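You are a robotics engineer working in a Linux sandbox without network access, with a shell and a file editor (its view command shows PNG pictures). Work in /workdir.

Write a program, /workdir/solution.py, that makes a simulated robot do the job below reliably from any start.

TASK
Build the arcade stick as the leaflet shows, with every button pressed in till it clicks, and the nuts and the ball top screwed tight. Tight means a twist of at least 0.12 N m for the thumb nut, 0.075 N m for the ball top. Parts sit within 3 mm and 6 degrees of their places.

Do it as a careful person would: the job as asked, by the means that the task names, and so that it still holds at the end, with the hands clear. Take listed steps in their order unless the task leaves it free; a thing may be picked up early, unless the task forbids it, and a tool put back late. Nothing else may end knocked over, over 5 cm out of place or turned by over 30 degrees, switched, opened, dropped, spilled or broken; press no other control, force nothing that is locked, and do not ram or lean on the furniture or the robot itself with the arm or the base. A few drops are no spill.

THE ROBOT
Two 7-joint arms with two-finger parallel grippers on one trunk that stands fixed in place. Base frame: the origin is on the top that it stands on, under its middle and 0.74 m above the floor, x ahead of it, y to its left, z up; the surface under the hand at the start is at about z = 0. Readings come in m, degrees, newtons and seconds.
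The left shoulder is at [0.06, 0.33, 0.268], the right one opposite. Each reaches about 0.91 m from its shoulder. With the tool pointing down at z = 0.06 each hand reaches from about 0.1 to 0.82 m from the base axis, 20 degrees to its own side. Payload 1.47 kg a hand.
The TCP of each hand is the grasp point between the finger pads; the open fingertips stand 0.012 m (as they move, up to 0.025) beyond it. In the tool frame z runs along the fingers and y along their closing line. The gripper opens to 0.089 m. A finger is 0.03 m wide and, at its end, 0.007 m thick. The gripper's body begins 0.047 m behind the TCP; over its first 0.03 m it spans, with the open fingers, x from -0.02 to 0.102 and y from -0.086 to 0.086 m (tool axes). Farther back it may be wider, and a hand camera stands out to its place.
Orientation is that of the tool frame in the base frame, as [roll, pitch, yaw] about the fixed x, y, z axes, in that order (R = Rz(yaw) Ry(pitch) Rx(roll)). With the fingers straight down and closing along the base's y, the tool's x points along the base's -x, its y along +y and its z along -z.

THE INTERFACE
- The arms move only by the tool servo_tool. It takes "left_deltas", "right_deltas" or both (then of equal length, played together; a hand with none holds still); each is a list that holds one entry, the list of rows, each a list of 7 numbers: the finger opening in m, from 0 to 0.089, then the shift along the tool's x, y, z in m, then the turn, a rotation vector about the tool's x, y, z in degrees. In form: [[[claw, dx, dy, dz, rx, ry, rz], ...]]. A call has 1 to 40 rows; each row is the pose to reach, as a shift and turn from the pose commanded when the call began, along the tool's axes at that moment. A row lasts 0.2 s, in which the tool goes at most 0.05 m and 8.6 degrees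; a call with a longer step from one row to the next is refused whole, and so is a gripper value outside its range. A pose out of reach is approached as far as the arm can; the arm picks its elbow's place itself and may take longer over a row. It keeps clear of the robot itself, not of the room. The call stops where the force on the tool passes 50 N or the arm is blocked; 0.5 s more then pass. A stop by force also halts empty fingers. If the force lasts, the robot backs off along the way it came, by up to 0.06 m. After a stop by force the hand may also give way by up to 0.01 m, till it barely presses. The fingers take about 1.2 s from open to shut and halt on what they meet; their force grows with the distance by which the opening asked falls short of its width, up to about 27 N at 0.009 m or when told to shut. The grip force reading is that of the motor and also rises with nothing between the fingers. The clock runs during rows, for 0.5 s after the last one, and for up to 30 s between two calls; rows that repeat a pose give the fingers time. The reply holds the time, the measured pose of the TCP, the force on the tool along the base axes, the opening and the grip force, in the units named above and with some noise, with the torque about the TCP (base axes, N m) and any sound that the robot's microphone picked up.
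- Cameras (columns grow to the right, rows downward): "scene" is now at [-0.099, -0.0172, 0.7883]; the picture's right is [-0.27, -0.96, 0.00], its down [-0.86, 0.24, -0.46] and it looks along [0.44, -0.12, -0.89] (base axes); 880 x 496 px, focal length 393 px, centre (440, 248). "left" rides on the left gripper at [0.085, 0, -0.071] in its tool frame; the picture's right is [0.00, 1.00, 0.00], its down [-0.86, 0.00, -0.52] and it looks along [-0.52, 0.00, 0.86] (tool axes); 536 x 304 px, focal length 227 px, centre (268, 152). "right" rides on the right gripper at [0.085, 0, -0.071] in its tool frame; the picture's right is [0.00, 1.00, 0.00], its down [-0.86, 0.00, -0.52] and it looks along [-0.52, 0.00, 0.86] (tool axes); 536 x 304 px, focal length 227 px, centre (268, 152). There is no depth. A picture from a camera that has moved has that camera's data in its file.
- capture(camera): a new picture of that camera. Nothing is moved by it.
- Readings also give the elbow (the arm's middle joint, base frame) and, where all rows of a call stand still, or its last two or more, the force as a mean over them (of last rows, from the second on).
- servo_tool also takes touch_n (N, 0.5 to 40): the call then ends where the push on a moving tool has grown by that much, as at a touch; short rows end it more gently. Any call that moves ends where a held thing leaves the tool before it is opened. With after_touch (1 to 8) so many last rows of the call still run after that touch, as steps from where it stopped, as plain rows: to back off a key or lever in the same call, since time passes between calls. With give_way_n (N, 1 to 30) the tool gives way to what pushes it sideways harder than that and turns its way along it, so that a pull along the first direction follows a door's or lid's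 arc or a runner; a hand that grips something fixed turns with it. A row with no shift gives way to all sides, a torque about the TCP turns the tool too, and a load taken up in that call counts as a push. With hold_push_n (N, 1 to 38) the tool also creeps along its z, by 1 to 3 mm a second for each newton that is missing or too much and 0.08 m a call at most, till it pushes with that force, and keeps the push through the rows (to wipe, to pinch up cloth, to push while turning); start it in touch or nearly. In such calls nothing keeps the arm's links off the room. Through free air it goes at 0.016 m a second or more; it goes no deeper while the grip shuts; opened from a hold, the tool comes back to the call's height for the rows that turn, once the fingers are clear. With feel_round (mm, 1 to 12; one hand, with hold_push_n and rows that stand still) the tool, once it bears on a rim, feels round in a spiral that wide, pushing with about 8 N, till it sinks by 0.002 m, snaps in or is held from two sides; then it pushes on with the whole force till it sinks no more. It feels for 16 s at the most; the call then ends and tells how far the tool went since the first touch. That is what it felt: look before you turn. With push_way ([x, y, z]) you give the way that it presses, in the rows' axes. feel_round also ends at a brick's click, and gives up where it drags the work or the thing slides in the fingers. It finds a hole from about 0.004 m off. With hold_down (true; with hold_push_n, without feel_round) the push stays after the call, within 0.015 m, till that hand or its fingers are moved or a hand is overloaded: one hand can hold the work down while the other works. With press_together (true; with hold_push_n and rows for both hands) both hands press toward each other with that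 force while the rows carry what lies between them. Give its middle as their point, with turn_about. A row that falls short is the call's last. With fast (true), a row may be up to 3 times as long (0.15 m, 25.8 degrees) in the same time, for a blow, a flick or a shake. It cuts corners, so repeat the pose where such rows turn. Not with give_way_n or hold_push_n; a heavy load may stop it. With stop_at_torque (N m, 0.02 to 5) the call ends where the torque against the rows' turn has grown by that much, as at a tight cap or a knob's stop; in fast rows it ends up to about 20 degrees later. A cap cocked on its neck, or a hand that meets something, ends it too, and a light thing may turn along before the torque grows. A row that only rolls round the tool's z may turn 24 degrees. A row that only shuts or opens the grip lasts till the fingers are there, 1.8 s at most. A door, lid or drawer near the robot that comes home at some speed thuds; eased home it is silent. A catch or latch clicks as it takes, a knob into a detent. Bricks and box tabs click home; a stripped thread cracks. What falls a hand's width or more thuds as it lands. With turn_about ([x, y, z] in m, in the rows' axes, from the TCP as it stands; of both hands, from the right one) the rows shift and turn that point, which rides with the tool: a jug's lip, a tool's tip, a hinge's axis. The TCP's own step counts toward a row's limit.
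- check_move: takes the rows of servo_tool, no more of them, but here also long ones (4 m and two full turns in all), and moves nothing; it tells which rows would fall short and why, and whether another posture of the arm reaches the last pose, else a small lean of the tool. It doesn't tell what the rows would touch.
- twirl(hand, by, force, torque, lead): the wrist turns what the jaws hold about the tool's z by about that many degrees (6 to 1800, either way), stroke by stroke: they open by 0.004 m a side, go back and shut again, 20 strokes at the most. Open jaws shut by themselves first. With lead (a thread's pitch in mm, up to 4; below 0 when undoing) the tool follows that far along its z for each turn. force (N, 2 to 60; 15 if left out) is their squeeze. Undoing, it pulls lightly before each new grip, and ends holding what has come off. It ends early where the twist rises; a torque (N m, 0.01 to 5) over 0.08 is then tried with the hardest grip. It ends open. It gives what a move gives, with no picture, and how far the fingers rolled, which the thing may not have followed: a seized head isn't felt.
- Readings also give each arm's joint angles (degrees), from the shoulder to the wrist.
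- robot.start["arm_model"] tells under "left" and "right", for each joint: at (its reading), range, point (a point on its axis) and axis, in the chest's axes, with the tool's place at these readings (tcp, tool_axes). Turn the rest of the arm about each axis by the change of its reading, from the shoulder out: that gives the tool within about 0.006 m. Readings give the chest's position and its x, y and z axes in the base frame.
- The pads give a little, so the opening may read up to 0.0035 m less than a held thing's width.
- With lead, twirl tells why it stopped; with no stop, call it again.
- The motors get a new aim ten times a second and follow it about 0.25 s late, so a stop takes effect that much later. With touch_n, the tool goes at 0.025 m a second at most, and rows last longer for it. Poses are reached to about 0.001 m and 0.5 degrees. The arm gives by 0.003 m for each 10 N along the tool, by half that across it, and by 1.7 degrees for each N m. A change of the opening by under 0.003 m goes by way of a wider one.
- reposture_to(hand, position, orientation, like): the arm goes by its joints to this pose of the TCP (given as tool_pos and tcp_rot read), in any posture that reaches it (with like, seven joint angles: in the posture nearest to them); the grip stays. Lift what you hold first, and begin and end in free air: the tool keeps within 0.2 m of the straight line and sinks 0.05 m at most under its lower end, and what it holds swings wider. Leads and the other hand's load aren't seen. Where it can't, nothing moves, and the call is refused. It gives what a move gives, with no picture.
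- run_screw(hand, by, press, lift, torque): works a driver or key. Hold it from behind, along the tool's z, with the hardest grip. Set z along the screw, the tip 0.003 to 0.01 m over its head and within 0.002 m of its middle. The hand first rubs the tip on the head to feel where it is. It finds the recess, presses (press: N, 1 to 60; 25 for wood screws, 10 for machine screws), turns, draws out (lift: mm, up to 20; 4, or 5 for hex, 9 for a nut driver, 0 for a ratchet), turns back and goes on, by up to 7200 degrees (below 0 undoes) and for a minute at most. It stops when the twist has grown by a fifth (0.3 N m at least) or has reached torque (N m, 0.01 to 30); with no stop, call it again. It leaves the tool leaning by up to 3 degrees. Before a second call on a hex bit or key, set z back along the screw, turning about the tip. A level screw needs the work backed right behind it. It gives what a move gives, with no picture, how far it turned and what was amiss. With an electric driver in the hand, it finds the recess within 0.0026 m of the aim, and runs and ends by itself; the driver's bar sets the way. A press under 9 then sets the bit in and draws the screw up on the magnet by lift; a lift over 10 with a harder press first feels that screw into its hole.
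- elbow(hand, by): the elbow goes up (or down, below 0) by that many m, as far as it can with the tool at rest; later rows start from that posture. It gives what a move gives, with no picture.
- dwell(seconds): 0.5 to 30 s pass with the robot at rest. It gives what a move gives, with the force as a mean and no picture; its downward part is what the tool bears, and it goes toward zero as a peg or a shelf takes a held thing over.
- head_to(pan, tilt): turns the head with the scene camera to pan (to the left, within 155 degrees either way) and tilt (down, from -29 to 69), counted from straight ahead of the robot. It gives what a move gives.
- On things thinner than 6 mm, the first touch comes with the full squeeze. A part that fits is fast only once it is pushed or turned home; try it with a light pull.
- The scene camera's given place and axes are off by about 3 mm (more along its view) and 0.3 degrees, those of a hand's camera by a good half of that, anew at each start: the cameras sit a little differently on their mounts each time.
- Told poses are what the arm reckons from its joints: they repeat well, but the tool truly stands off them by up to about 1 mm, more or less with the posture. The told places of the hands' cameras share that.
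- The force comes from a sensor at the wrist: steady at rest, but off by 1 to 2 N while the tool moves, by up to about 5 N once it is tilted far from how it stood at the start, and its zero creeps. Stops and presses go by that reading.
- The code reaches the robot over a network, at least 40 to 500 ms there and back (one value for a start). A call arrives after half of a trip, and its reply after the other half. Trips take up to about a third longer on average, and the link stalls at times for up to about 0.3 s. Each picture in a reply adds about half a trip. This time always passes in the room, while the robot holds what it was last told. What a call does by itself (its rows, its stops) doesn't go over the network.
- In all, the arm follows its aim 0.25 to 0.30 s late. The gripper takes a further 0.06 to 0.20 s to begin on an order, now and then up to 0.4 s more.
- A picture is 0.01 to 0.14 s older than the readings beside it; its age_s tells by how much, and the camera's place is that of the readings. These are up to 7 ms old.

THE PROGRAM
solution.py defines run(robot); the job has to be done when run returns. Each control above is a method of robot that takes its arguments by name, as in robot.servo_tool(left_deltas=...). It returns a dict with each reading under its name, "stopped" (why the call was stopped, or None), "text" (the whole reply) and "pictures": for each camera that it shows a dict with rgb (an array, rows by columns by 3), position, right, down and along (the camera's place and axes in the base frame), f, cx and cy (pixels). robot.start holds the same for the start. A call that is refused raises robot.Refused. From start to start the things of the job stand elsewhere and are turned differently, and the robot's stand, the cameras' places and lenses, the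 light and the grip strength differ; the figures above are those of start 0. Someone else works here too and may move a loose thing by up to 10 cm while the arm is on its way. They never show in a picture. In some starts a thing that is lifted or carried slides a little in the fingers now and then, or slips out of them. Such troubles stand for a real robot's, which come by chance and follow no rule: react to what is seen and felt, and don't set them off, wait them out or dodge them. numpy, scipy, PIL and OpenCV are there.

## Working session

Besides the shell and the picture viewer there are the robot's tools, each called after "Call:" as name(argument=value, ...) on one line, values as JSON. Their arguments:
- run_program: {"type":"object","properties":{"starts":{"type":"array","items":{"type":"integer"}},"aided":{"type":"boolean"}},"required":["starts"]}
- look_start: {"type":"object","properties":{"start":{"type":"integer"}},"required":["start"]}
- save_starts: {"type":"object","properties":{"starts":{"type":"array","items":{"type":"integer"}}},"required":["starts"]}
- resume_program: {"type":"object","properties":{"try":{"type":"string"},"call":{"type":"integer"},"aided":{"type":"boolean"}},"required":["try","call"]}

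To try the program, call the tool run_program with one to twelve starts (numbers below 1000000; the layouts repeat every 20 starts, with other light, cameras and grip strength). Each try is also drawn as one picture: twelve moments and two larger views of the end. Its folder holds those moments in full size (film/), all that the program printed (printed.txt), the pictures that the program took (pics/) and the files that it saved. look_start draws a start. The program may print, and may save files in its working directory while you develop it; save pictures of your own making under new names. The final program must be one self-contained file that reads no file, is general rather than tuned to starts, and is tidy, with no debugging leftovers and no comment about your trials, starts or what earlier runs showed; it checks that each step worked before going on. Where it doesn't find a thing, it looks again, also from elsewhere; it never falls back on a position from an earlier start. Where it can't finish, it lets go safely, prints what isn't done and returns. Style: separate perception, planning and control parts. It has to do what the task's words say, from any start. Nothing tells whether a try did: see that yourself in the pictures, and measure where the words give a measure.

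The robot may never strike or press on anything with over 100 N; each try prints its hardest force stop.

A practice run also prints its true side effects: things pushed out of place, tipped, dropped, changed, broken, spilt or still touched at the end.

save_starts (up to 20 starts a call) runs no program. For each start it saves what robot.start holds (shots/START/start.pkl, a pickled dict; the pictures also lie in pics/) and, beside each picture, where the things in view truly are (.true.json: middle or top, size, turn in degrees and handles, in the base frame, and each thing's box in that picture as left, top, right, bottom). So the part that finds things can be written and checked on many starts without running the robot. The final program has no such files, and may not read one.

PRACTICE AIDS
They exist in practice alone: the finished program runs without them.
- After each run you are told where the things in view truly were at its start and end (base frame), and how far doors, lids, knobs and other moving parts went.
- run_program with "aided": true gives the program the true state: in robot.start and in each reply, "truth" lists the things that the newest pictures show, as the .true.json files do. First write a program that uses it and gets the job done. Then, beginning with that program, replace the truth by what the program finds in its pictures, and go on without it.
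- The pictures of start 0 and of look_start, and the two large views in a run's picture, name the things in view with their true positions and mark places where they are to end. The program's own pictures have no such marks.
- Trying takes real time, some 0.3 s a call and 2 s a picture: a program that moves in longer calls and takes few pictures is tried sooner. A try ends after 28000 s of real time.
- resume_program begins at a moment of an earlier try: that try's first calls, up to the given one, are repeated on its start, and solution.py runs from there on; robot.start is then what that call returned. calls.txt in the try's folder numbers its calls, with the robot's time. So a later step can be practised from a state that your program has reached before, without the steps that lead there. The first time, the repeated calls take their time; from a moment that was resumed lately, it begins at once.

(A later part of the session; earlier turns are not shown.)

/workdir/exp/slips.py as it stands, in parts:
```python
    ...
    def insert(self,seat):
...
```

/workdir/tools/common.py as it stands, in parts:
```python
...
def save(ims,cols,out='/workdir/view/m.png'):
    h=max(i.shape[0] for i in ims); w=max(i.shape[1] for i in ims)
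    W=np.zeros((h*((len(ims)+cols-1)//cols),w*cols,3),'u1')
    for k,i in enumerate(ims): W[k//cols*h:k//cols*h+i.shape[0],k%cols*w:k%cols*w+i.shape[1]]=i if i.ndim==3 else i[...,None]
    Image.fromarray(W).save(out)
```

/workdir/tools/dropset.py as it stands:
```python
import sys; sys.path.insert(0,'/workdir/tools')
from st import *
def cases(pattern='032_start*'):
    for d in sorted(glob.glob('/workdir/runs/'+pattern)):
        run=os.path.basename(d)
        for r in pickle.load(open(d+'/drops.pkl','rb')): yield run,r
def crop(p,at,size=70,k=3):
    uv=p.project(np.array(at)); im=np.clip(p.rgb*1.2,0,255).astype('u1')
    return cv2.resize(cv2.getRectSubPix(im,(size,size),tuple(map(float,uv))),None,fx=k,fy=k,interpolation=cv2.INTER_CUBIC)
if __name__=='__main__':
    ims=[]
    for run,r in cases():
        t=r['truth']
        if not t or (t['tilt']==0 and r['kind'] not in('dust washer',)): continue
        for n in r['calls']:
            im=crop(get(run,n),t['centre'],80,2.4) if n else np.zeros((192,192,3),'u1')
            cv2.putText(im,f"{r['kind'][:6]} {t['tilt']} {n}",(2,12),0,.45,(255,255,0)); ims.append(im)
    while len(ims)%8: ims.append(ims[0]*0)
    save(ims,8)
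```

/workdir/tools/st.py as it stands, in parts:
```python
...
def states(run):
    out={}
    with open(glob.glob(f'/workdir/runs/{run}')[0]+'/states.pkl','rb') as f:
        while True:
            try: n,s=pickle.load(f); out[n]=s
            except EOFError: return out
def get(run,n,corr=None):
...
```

```bash
cd /workdir && (awk 'NR>=325 && NR<=470' /tmp/l.txt | grep -vE "grip |sits|strays" | cut -c1-165) ; echo ......; awk 'NR>=529 && NR<=640' /tmp/l.txt | grep -vE "grip |sits|strays|press" | cut -c1-165
```

```text
   posture off [-125.3    0.2  131.7  139.8   49.1   48.5 -120.7] [-142.    0.  148.  140.   49.   49. -121.]
   set down [ 456.   -165.53    8.44] 88 35 fall -1.3
SEEK thumb nut [ 456.   -165.53] 1474
   posture off [-113.6    2.   135.8  142.1   -8.4   32.1   28.8] [-129.    2.  151.  142.   -7.   32.   28.]
   identify thumb nut [ 455.71 -174.32   -1.12] axis [ 0.05 -0.04  1.  ] 3.6 0.48 1.0
    TRUE [456, -172, 9] yaw 1.0 tilt 90 z [-0.004, 0.022]
 approach thumb nut [ 455.71 -174.32    0.  ]  0 0.3 0.0195 0.014
DROPPED thumb nut [ 268.03 -180.16  131.16] 0.74
TROUBLE the thumb nut slipped out of the fingers 1500
SEEK thumb nut [ 267.87 -180.25] 1506
   identify thumb nut [ 327.84 -379.31   45.56] axis [0.   0.01 1.  ] 0.7 0.91 0.18
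    TRUE [328, -378, 59] yaw -8.0 tilt 180 z [0.051, 0.067]
 approach thumb nut [ 327.84 -379.31   51.  ]  0 1.2 0.0195 0.014
   held [ 1.64 -0.09 -0.  ] [ 202.87 -181.51  129.6 ] -14.9 lean 0.1 0.55 0.56 TRUE [203, -184, 138] yaw -23.0 tilt 180 z [0.13, 0.146]
   DOUBT TRUE [202, -182, 59] yaw -23.0 tilt 180 z [0.051, 0.067]
STEP teal button [2 2] 1540 2663.9
 approach teal button [ 162.01 -473.75    0.  ] leaning 20 3.4 0.0328 0.014
   set down [ 215.73 -540.58    0.3 ] 0 20 fall 0.3
 approach teal button [ 215.73 -540.58    0.  ]  0 0.9 0.0328 0.014
DROPPED teal button [ 215.71 -535.25  105.58] 0.02
TROUBLE the teal button slipped out of the fingers 1567
SEEK teal button [ 221.58 -505.97] 1573
   identify teal button [0. 0. 0.] axis [0. 0. 1.] 0.0 0.0 0.0
   identify teal button [0. 0. 0.] axis [0. 0. 1.] 0.0 0.0 0.0
   identify teal button [0. 0. 0.] axis [0. 0. 1.] 0.0 0.0 0.0
 approach teal button [ 300.69 -513.52    0.  ]  0 1.6 0.0328 0.014
   held [ 0.61 -0.11  0.  ] [ 268.29 -282.28  129.9 ] 30.1 lean 0.0 0.76 0.82 TRUE [268, -281, 144] yaw -34.0 tilt 0 z [0.13, 0.159]
   press 7 1 1.0
STEP teal button [40 10] 1610 2771.4
 approach teal button [ 453.67 -289.45    0.  ]  0 1.3 0.0328 0.014
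DROPPED teal button [ 338.37 -309.56  127.48] 0.65
TROUBLE the teal button slipped out of the fingers 1622
SEEK teal button [ 338.15 -309.53] 1628
   identify teal button [ 435.43 -311.17   14.5 ] axis [-0.99 -0.02  0.11] 83.8 0.62 1.0
    TRUE [421, -310, 16] yaw -100.0 tilt 84 z [-0.008, 0.04]
 approach teal button [ 435.43 -311.17   14.5 ] leaning 20 9.1 0.0328 0.014
   set down [ 410.04 -314.68   14.7 ] 84 20 fall 0.9
SEEK teal button [ 410.04 -314.68] 1657
   identify teal button [ 410.93 -315.75   13.77] axis [-0.54  0.84  0.09] 85.0 0.68 1.0
    TRUE [403, -302, 16] yaw -156.0 tilt 84 z [-0.009, 0.04]
 approach teal button [ 410.93 -315.75   13.77] leaning 20 6.7 0.0328 0.014
   set down [ 409.3  -284.51   13.57] 85 20 fall -0.6
SEEK teal button [ 409.3  -284.51] 1686
   identify teal button [ 409.83 -284.99   13.88] axis [-0.06  1.    0.08] 85.6 0.72 1.0
    TRUE [409, -269, 16] yaw 174.0 tilt 84 z [-0.009, 0.04]
 approach teal button [ 409.83 -284.99   13.88] leaning 20 4.2 0.0328 0.014
   set down [ 425.48 -300.3    13.72] 86 20 fall -0.7
SEEK teal button [ 425.48 -300.3 ] 1715
   identify teal button [ 425.26 -300.74   13.83] axis [-0.08  0.99  0.09] 84.9 0.71 1.0
    TRUE [424, -285, 16] yaw 175.0 tilt 84 z [-0.009, 0.04]
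 approach teal button [ 425.26 -300.74   13.83] leaning 20 5.3 0.0328 0.014
   set down [ 424.98 -254.54   13.63] 85 20 fall -0.5
SEEK teal button [ 424.98 -254.54] 1744
   identify teal button [ 425.49 -254.61   14.23] axis [-0.08  0.99  0.09] 85.1 0.71 1.0
    TRUE [424, -239, 16] yaw 176.0 tilt 84 z [-0.009, 0.04]
 approach teal button [ 425.49 -254.61   14.23] leaning 20 5.3 0.0328 0.014
   set down [ 425.13 -210.16   14.23] 85 20 fall 0.0
SEEK teal button [ 425.13 -210.16] 1773
   identify teal button [ 425.85 -210.31   13.95] axis [-0.07  0.99  0.09] 85.1 0.7 1.0
    TRUE [425, -195, 16] yaw 176.0 tilt 84 z [-0.009, 0.04]
 approach teal button [ 425.85 -210.31   13.95] leaning 20 5.3 0.0328 0.014
   set down [ 425.17 -164.41   13.85] 85 20 fall -0.4
SEEK teal button [ 425.17 -164.41] 1802
   identify teal button [ 426.11 -165.24   14.3 ] axis [-0.08  1.   -0.03] 91.7 0.69 1.0
    TRUE [425, -149, 16] yaw 175.0 tilt 84 z [-0.009, 0.04]
 approach teal button [ 426.11 -165.24   14.3 ] leaning 35 7.2 0.0328 0.014
   set down [ 424.35 -105.37   15.2 ] 92 35 fall -1.6
SEEK teal button [ 424.35 -105.37] 1831
   identify teal button [ 425.27 -104.42   13.98] axis [-0.08  1.   -0.02] 91.3 0.68 1.0
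    TRUE [424, -88, 16] yaw 176.0 tilt 84 z [-0.009, 0.04]
 approach teal button [ 425.27 -104.42   13.98] leaning 35 7.4 0.0328 0.014
   set down [ 424.5  -105.77   14.74] 91 35 fall -1.9
SEEK teal button [ 424.5  -105.77] 1860
   identify teal button [ 424.3  -103.81   13.91] axis [-0.12  0.99 -0.01] 90.7 0.67 1.0
    TRUE [422, -87, 16] yaw 176.0 tilt 84 z [-0.009, 0.04]
 approach teal button [ 424.3  -103.81   13.91] leaning 35 7.2 0.0328 0.014
   set down [ 425.02 -105.04   -1.25] 1 55 fall -1.4
SEEK teal button [ 425.02 -105.04] 1889
   identify teal button [ 425.16 -105.8    -0.07] axis [0.   0.03 1.  ] 1.9 0.61 1.0
    TRUE [425, -104, 14] yaw -51.0 tilt 0 z [0.0, 0.029]
 approach teal button [ 425.16 -105.8     0.  ]  0 0.3 0.0328 0.014
   held [ 0.4   0.28 -0.  ] [ 276.47 -320.59  129.7 ] -0.0 lean 0.2 0.73 0.83 TRUE [277, -320, 144] yaw -51.0 tilt 0 z [0.13, 0.159]
   press 7 1 1.1
STEP teal button [78  6] 1927 3310.5
TROUBLE no teal button is to be seen within reach 1964
   identify teal button [0. 0. 0.] axis [0. 0. 1.] 0.0 0.0 0.0
......
STEP orange button [  2 -36] 2166 3703.2
 approach orange button [ 120.07 -577.06    0.  ]  0 1.9 0.0328 0.014
DROPPED orange button [ 211.83 -331.36  134.1 ] 0.83
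TROUBLE the orange button slipped out of the fingers 2179
SEEK orange button [ 222.   -303.24] 2187
   identify orange button [ 205.37 -353.63   52.03] axis [-0.02 -0.01  1.  ] 1.3 0.61 0.84
    TRUE [204, -353, 65] yaw 120.0 tilt 0 z [0.051, 0.08]
 approach orange button [ 205.37 -353.63   51.  ] leaning 20 4.1 0.0328 0.014
   set down [ 215.3  -539.83   -0.  ] 0 20 fall -0.0
SEEK orange button [ 215.3  -539.83] 2219
   identify orange button [ 217.26 -539.72   -0.01] axis [-0.04 -0.03  1.  ] 2.9 0.62 1.0
    TRUE [216, -539, 14] yaw 60.0 tilt 0 z [0.0, 0.029]
 approach orange button [ 217.26 -539.72    0.  ]  0 0.5 0.0328 0.014
   refused [  15.  -38.  -22.  159.   76.   -6. -132.] [  48.  -39.  -32.  156.  113.  -34. -132.]
   held [ 1.62  0.55 -0.  ] [ 231.62 -282.31  129.6 ] -60.3 lean 0.2 0.73 0.81 TRUE [231, -282, 144] yaw -2.0 tilt 0 z [0.13, 0.158]
STEP orange button [ 40 -28] 2260 3856.5
 approach orange button [ 287.65 -656.82    0.  ] leaning 35 7.0 0.0328 0.014
   set down [ 229.8  -541.15    0.11] 0 35 fall 0.1
SEEK orange button [ 229.8  -541.15] 2279
   identify orange button [ 229.35 -542.31   -0.13] axis [0.01 0.02 1.  ] 1.0 0.6 1.0
    TRUE [229, -541, 14] yaw 65.0 tilt 0 z [0.0, 0.029]
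 approach orange button [ 229.35 -542.31    0.  ]  0 0.8 0.0328 0.014
DROPPED orange button [ 234.97 -398.45  127.7 ] 0.65
TROUBLE the orange button slipped out of the fingers 2305
SEEK orange button [ 234.86 -398.7 ] 2314
   identify orange button [ 262.38 -474.86   13.93] axis [ 0.68 -0.72  0.18] 79.9 0.52 0.98
    TRUE [272, -483, 16] yaw 49.0 tilt 84 z [-0.009, 0.041]
 approach orange button [ 262.38 -474.86   13.93] leaning 35 5.9 0.0328 0.014
   set down [ 425.5  -539.73    2.11] 0 45 fall 2.1
SEEK orange button [ 425.5  -539.73] 2346
   identify orange button [ 424.94 -540.91   -0.58] axis [0.03 0.02 1.  ] 2.0 0.62 1.0
    TRUE [425, -539, 14] yaw -9.0 tilt 0 z [0.0, 0.029]
   posture off [  10.5   -2.   -40.5  135.2   -1.7   46.3 -103.3] [  -3.   -2.  -27.  135.   -1.   46. -104.]
 approach orange button [ 424.94 -540.91    0.  ]  0 0.4 0.0328 0.014
   refused [  42.  -22.  -43.  145.   68.   -8. -118.] [  58.  -32.  -44.  149.  111.  -36. -132.]
   held [2.14 0.64 0.46] [ 240.37 -320.92  129.54] -60.1 lean 0.2 0.73 0.82 TRUE [240, -320, 145] yaw -69.0 tilt 0 z [0.13, 0.159]
STEP orange button [ 78 -32] 2387 4069.9
 approach orange button [ 470.95 -471.73    0.  ]  0 2.6 0.0328 0.014
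DROPPED orange button [ 257.1  -369.45  136.56] 0.9
TROUBLE the orange button slipped out of the fingers 2402
SEEK orange button [ 257.41 -369.93] 2411
   identify orange button [ 258.19 -369.22   52.1 ] axis [-0.05 -0.01  1.  ] 2.7 0.54 0.99
    TRUE [257, -369, 65] yaw -77.0 tilt 0 z [0.051, 0.08]
 approach orange button [ 258.19 -369.22   51.  ]  0 3.3 0.0328 0.014
   refused [ 109.   22. -100.  154.   94.   18.   89.] [ 97.  -3. -75. 148. 127. -15. 113.]
   held [-1.59  0.32 -0.  ] [ 233.23 -360.35  129.4 ] 135.1 lean 0.2 0.7 0.82 TRUE [233, -360, 144] yaw 59.0 tilt 0 z [0.13, 0.159]
STEP white button [-8 50] 2458 4180.8
   posture off [ 68.9   1.4 -71.6 150.3  96.4  -8.  144.9] [ 81.   1. -84. 151.  95.  -8. 146.]
 approach white button [ 274.57 -442.63    0.  ]  0 3.0 0.0268 0.014
DROPPED white button [ 311.58 -293.32  135.75] 0.88
TROUBLE the white button slipped out of the fingers 2474
SEEK white button [ 318.47 -264.12] 2479
   identify white button [ 322.74 -302.21   54.77] axis [-0.5  -0.53  0.69] 46.7 0.35 0.89
   identify white button [ 552.48 -378.07   28.66] axis [ 0.36  0.54 -0.77] 139.9 0.24 1.0
   identify white button [ 570.23 -438.33   12.72] axis [-1.   -0.01  0.07] 86.2 0.27 1.0
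   identify white button [ 244.22 -471.94   11.17] axis [-0.35 -0.93  0.13] 82.4 0.63 1.0
    TRUE [239, -485, 13] yaw -38.0 tilt 84 z [-0.006, 0.032]
 approach white button [ 244.22 -471.94   11.17] leaning 20 4.2 0.0268 0.014
   set down [ 245.26 -525.12   11.13] 82 20 fall 0.1
SEEK white button [ 245.26 -525.12] 2542
   identify white button [ 244.94 -525.06   13.33] axis [-0.81 -0.58 -0.04] 92.1 0.5 1.0
    TRUE [234, -532, 13] yaw -64.0 tilt 84 z [-0.006, 0.032]
 approach white button [ 244.94 -525.06   13.33] leaning 0 12.7 0.0268 0.014
   set down [ 230.32 -540.1    13.13] 92 0 fall -1.1
SEEK white button [ 230.32 -540.1 ] 2571
   identify white button [ 230.78 -540.     10.58] axis [-0.78 -0.59  0.2 ] 78.3 0.63 1.0
    TRUE [220, -548, 13] yaw -60.0 tilt 84 z [-0.008, 0.033]
 approach white button [ 230.78 -540.     10.58] leaning 20 5.1 0.0268 0.014
   set down [ 215.01 -540.3    10.68] 78 20 fall -0.0
SEEK white button [ 215.01 -540.3 ] 2600
   identify white button [ 215.47 -540.21   10.19] axis [-0.77 -0.6   0.2 ] 78.3 0.66 1.0
    TRUE [205, -548, 13] yaw -59.0 tilt 84 z [-0.008, 0.033]
 approach white button [ 215.47 -540.21   10.19] leaning 20 5.2 0.0268 0.014
```

```bash
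cd /workdir && (awk 'NR>=978 && NR<=1000' /tmp/l.txt;  awk 'NR>=1651' /tmp/l.txt) | grep -vE "grip " | cut -c1-200; grep -E "passed 50|force on the tool pass|blocked" runs/033_start45/log.txt | head -5 | cut -c1-250
```

```text
STEP white button [25 50] 3990 6964.9
 approach white button [ 381.98 -482.34    0.  ]  0 1.0 0.0268 0.014
DROPPED white button [ 380.51 -480.47  105.11] 0.01
TROUBLE the white button slipped out of the fingers 4002
   sits white button [-1.29  0.05] 0.27 1.0 colour 0.15
   sits white button [-0.53  0.77] 0.16 1.0 colour 0.36
SEEK white button [ 380.24 -480.72] 4008
   strays white button [(381, -480, 2, 1, 0.84, 1.0), (282, -181, 13, 92, 0.39, 0.7), (277, -173, 13, 91, 0.4, 0.66), (561, -487, 11, 88, 0.62, 0.58), (561, -226, 28, 137, 0.38, 0.67), (561, -499, 32,
   identify white button [ 381.5  -481.9     0.95] axis [-0.01  0.07  1.  ] 4.2 0.61 1.0
    TRUE [381, -480, 14] yaw 25.0 tilt 0 z [0.0, 0.029]
 approach white button [ 381.5 -481.9    0. ]  0 0.5 0.0268 0.014
   held [ 0.27 -1.2  -0.01] [ 316.85 -306.67  130.3 ] -45.0 lean 0.3 0.59 0.81 TRUE [317, -306, 145] yaw -20.0 tilt 0 z [0.13, 0.159]
   press 7 0 19.3
   press 14 0 19.0
   press 25 0 18.2
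TROUBLE the button did not go home 4049
TROUBLE the arm was stopped: stopped in row 3 (right hand): the held thing left the tool; the commanded pose is now the measured one 4050
   sits white button [1.47 2.  ] 0.26 1.0 colour 0.6
   sits white button [-0.96  1.83] 0.23 1.0 colour 0.58
   strays white button [(300, 149, 27, 127, 0.49, 1.0), (227, -203, 56, 43, 0.43, 0.74), (319, -235, 64, 91, 0.38, 0.84), (228, -203, 57, 44, 0.43, 0.74), (319, -235, 64, 91, 0.38, 0.84), (227, -203, 
   identify white button [268.35 135.32  10.57] axis [-0.01 -1.    0.02] 89.0 0.37 1.0
STEP shaft sleeve [-58  -6] 6754 11915.8
 approach shaft sleeve [ 430.01 -376.      0.  ]  0 0.9 0.0136 0.014
DROPPED shaft sleeve [ 417.45 -364.46  107.93] 0.07
TROUBLE the shaft sleeve slipped out of the fingers 6766
   sits shaft sleeve [ 2.39 -1.2 ] 0.25 1.0 colour 0.37
   sits shaft sleeve [-0.7   2.14] 0.08 1.0 colour 0.51
SEEK shaft sleeve [ 417.85 -364.36] 6772
   strays shaft sleeve [(426, -389, 5, 47, 0.83, 1.0), (340, -293, 3, 46, 0.57, 1.0), (334, -225, 5, 45, 0.5, 0.63), (563, -43, 5, 44, 0.53, 0.7), (490, -74, 6, 47, 0.68, 0.64), (341, -273, 5, 45, 0.5
   identify shaft sleeve [ 417.52 -364.59    0.13] axis [0. 0. 1.] 0.2 0.97 1.0
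    TRUE [417, -364, 19] yaw 175.0 tilt 0 z [0.0, 0.038]
 approach shaft sleeve [ 417.52 -364.59    0.  ]  0 0.4 0.0136 0.014
   held [ 0.7  -0.88  0.  ] [ 256.94 -223.99  130.3 ] 29.9 lean 0.1 0.82 0.55 TRUE [257, -223, 149] yaw -154.0 tilt 0 z [0.13, 0.168]
   sits shaft sleeve [1.46 0.34] 0.52 1.0 colour 0.73
STEP dust washer [-58  -6] 6805 12000.0
 approach dust washer [495.31 -53.12  10.  ]  0 1.6 0.0375 0.014
DROPPED dust washer [ 416.56 -108.79  123.32] 0.33
TROUBLE the dust washer slipped out of the fingers 6817
   sits dust washer [0. 0.] 0.01 0.61 colour 0.24
   sits dust washer [0. 0.] 0.0 0.61 colour 0.25
SEEK dust washer [ 416.17 -108.85] 6823
   strays dust washer [(414, -137, -3, 0, 0.96, 1.0), (327, 194, 8, 29, 0.42, 0.93), (312, 123, 8, 26, 0.42, 1.0), (269, -353, 59, 23, 0.5, 0.6), (311, -325, 60, 16, 0.37, 0.9), (268, -353, 60, 24, 0.
   identify dust washer [ 414.59 -136.48   -0.2 ] axis [ 0.01 -0.02  1.  ] 0.9 0.89 1.0
    TRUE [414, -135, 1] yaw 80.0 tilt 0 z [0.0, 0.003]
 approach dust washer [ 414.59 -136.48    0.  ]  0 0.4 0.0375 0.014
   held [ 0.07 -0.48  0.  ] [ 258.58 -223.2   130.1 ] -0.1 lean 0.2 0.8 0.8 TRUE [258, -222, 131] yaw 80.0 tilt 0 z [0.13, 0.132]
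   sits dust washer [-0.65  0.21] 0.98 0.61 colour 0.96
STEP ball top [-58  -6] 6856 12084.5
 approach ball top [ 309.74 -571.86    0.  ]  0 1.2 0.0347 0.014
DROPPED ball top [ 305.3  -545.79  107.63] 0.08
TROUBLE the ball top slipped out of the fingers 6868
   sits ball top [3.   0.98] 0.19 1.0 colour 0.0
   sits ball top [ 0.66 -2.35] 0.17 1.0 colour 0.0
SEEK ball top [ 305.5  -545.06] 6874
   strays ball top [(307, -547, -2, 0, 0.85, 1.0)]
   identify ball top [ 306.66 -546.23    0.13] axis [0. 0. 1.] 0.0 0.79 1.0
    TRUE [306, -545, 16] yaw 108.0 tilt 0 z [0.0, 0.032]
 approach ball top [ 306.66 -546.23    0.  ]  0 0.5 0.0347 0.014
   held [1.74 0.21 0.  ] [ 260.25 -224.05  130.1 ] -74.9 lean 0.1 0.93 0.66 
   sits ball top [0.88 0.54] 0.85 1.0 colour 0.89
     # 4048 servo_tool 7060.6 ['stops so far: 1, the hardest at 52 N', 'stopped in row 6 (right hand): the force on the tool passed its limit at 52 N (the readings are from after the stop)'] [ 1.4 -0.9  5.8]
```

```bash
cd /workdir && grep -A8 "^SEEK teal button \[ 221" runs/033_start45/log.txt | cut -c1-200; grep -A14 "^SEEK white button \[ 318" runs/033_start45/log.txt | cut -c1-260; cat > /tmp/a.py <<'E'
import sys; sys.path.insert(0,'/workdir/tools')
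from dropset import *
run='033_start45'; S=states(run); ns=sorted(S)
ims=[]
for n in [n for n in ns if 1573<n<1590][:1]+[n for n in ns if 2479<n<2500][:4]+[n for n in ns if n>3990][:1]:
    p=get(run,n); ims.append(np.clip(p.rgb*1.1,0,255).astype('u1')); cv2.putText(ims[-1],str(n),(5,15),0,.5,(255,255,0))
    print(n,[(t['name'][:6],t['centre'],t['tilt']) for t in p.truth if ('teal' if n<2000 else 'white') in t['name']])
save(ims,3)
E
python3 /tmp/a.py
```

```text
SEEK teal button [ 221.58 -505.97] 1573
  picture 1577 2721.3 [ 257.5 -506.   185. ] [-50. -16.  21. 140. -10.  82. 152.]
   strays teal button [(95, -667, 29, 179, 0.67, 1.0), (95, -667, 29, 179, 0.68, 1.0)]
   identify teal button [0. 0. 0.] axis [0. 0. 1.] 0.0 0.0 0.0
   identify teal button [0. 0. 0.] axis [0. 0. 1.] 0.0 0.0 0.0
  picture 1583 2731.3 [ 357.7 -566.2  185.9] [-34.   7.   5. 115. -15.  86. 156.]
   strays teal button []
  picture 1586 2735.5 [ 157.8 -445.8  185.6] [-42. -43.  14. 159.  -8.  89. 148.]
   strays teal button [(94, -666, 29, 177, 0.65, 1.0)]
SEEK white button [ 318.47 -264.12] 2479
  picture 2483 4216.2 [ 350.  -246.2  185.3] [ 111.   34. -100.  127.   18.   90.  145.]
   strays white button [(566, -377, 28, 138, 0.47, 1.0), (526, -431, 7, 46, 0.46, 1.0), (319, -300, 57, 44, 0.49, 1.0)]
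  picture 2487 4224.1 [ 307.6 -308.2  172.1] [ 128.   55. -130.  154.   36.   81.  149.]
  picture 2490 4230.3 [ 318.4 -308.1  172.2] [ 150.   58. -145.  166.   34.   63.  -23.]
  picture 2493 4234.9 [ 313.1 -328.   170.1] [ 147.   49. -148.  161.   26.   66.   68.]
   identify white button [ 322.74 -302.21   54.77] axis [-0.5  -0.53  0.69] 46.7 0.35 0.89
  picture 2497 4240.7 [ 561.7 -377.1  122.5] [ 136.  -12. -141.  126.  -12.   37.    3.]
  picture 2500 4246.5 [ 539.  -367.3  120.7] [ 143.  -12. -147.  123.   -9.   47. -148.]
  picture 2503 4254.5 [ 546.7 -394.   120.3] [ 136.  -15. -142.  121.  -12.   48.  122.]
   identify white button [ 552.48 -378.07   28.66] axis [ 0.36  0.54 -0.77] 139.9 0.24 1.0
  picture 2507 4261.4 [ 542.  -431.1  122.7] [ 124.  -11. -136.  129.   -9.   36.   -6.]
  picture 2510 4267.3 [ 531.5 -433.7  122.3] [ 138.  -17. -147.  116.  -17.   58.  151.]
  picture 2513 4275.4 [ 526.2 -413.4  120.8] [ 128.  -12. -137.  125.  -12.   47. -122.]
   identify white button [ 570.23 -438.33   12.72] axis [-1.   -0.01  0.07] 86.2 0.27 1.0
1577 [('teal b', [0.301, -0.512, 0.014], 0), ('teal b', [0.095, -0.667, 0.014], 180), ('teal b', [0.454, -0.288, 0.014], 0)]
2483 [('white ', [0.382, -0.481, 0.014], 0), ('white ', [0.306, -0.315, 0.065], 0)]
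2487 [('white ', [0.382, -0.481, 0.014], 0), ('white ', [0.306, -0.315, 0.065], 0)]
2490 [('white ', [0.382, -0.481, 0.014], 0), ('white ', [0.306, -0.315, 0.065], 0)]
2493 [('white ', [0.306, -0.315, 0.065], 0)]
3994 [('white ', [0.382, -0.481, 0.014], 0), ('white ', [0.213, -0.553, 0.013], 84)]
```

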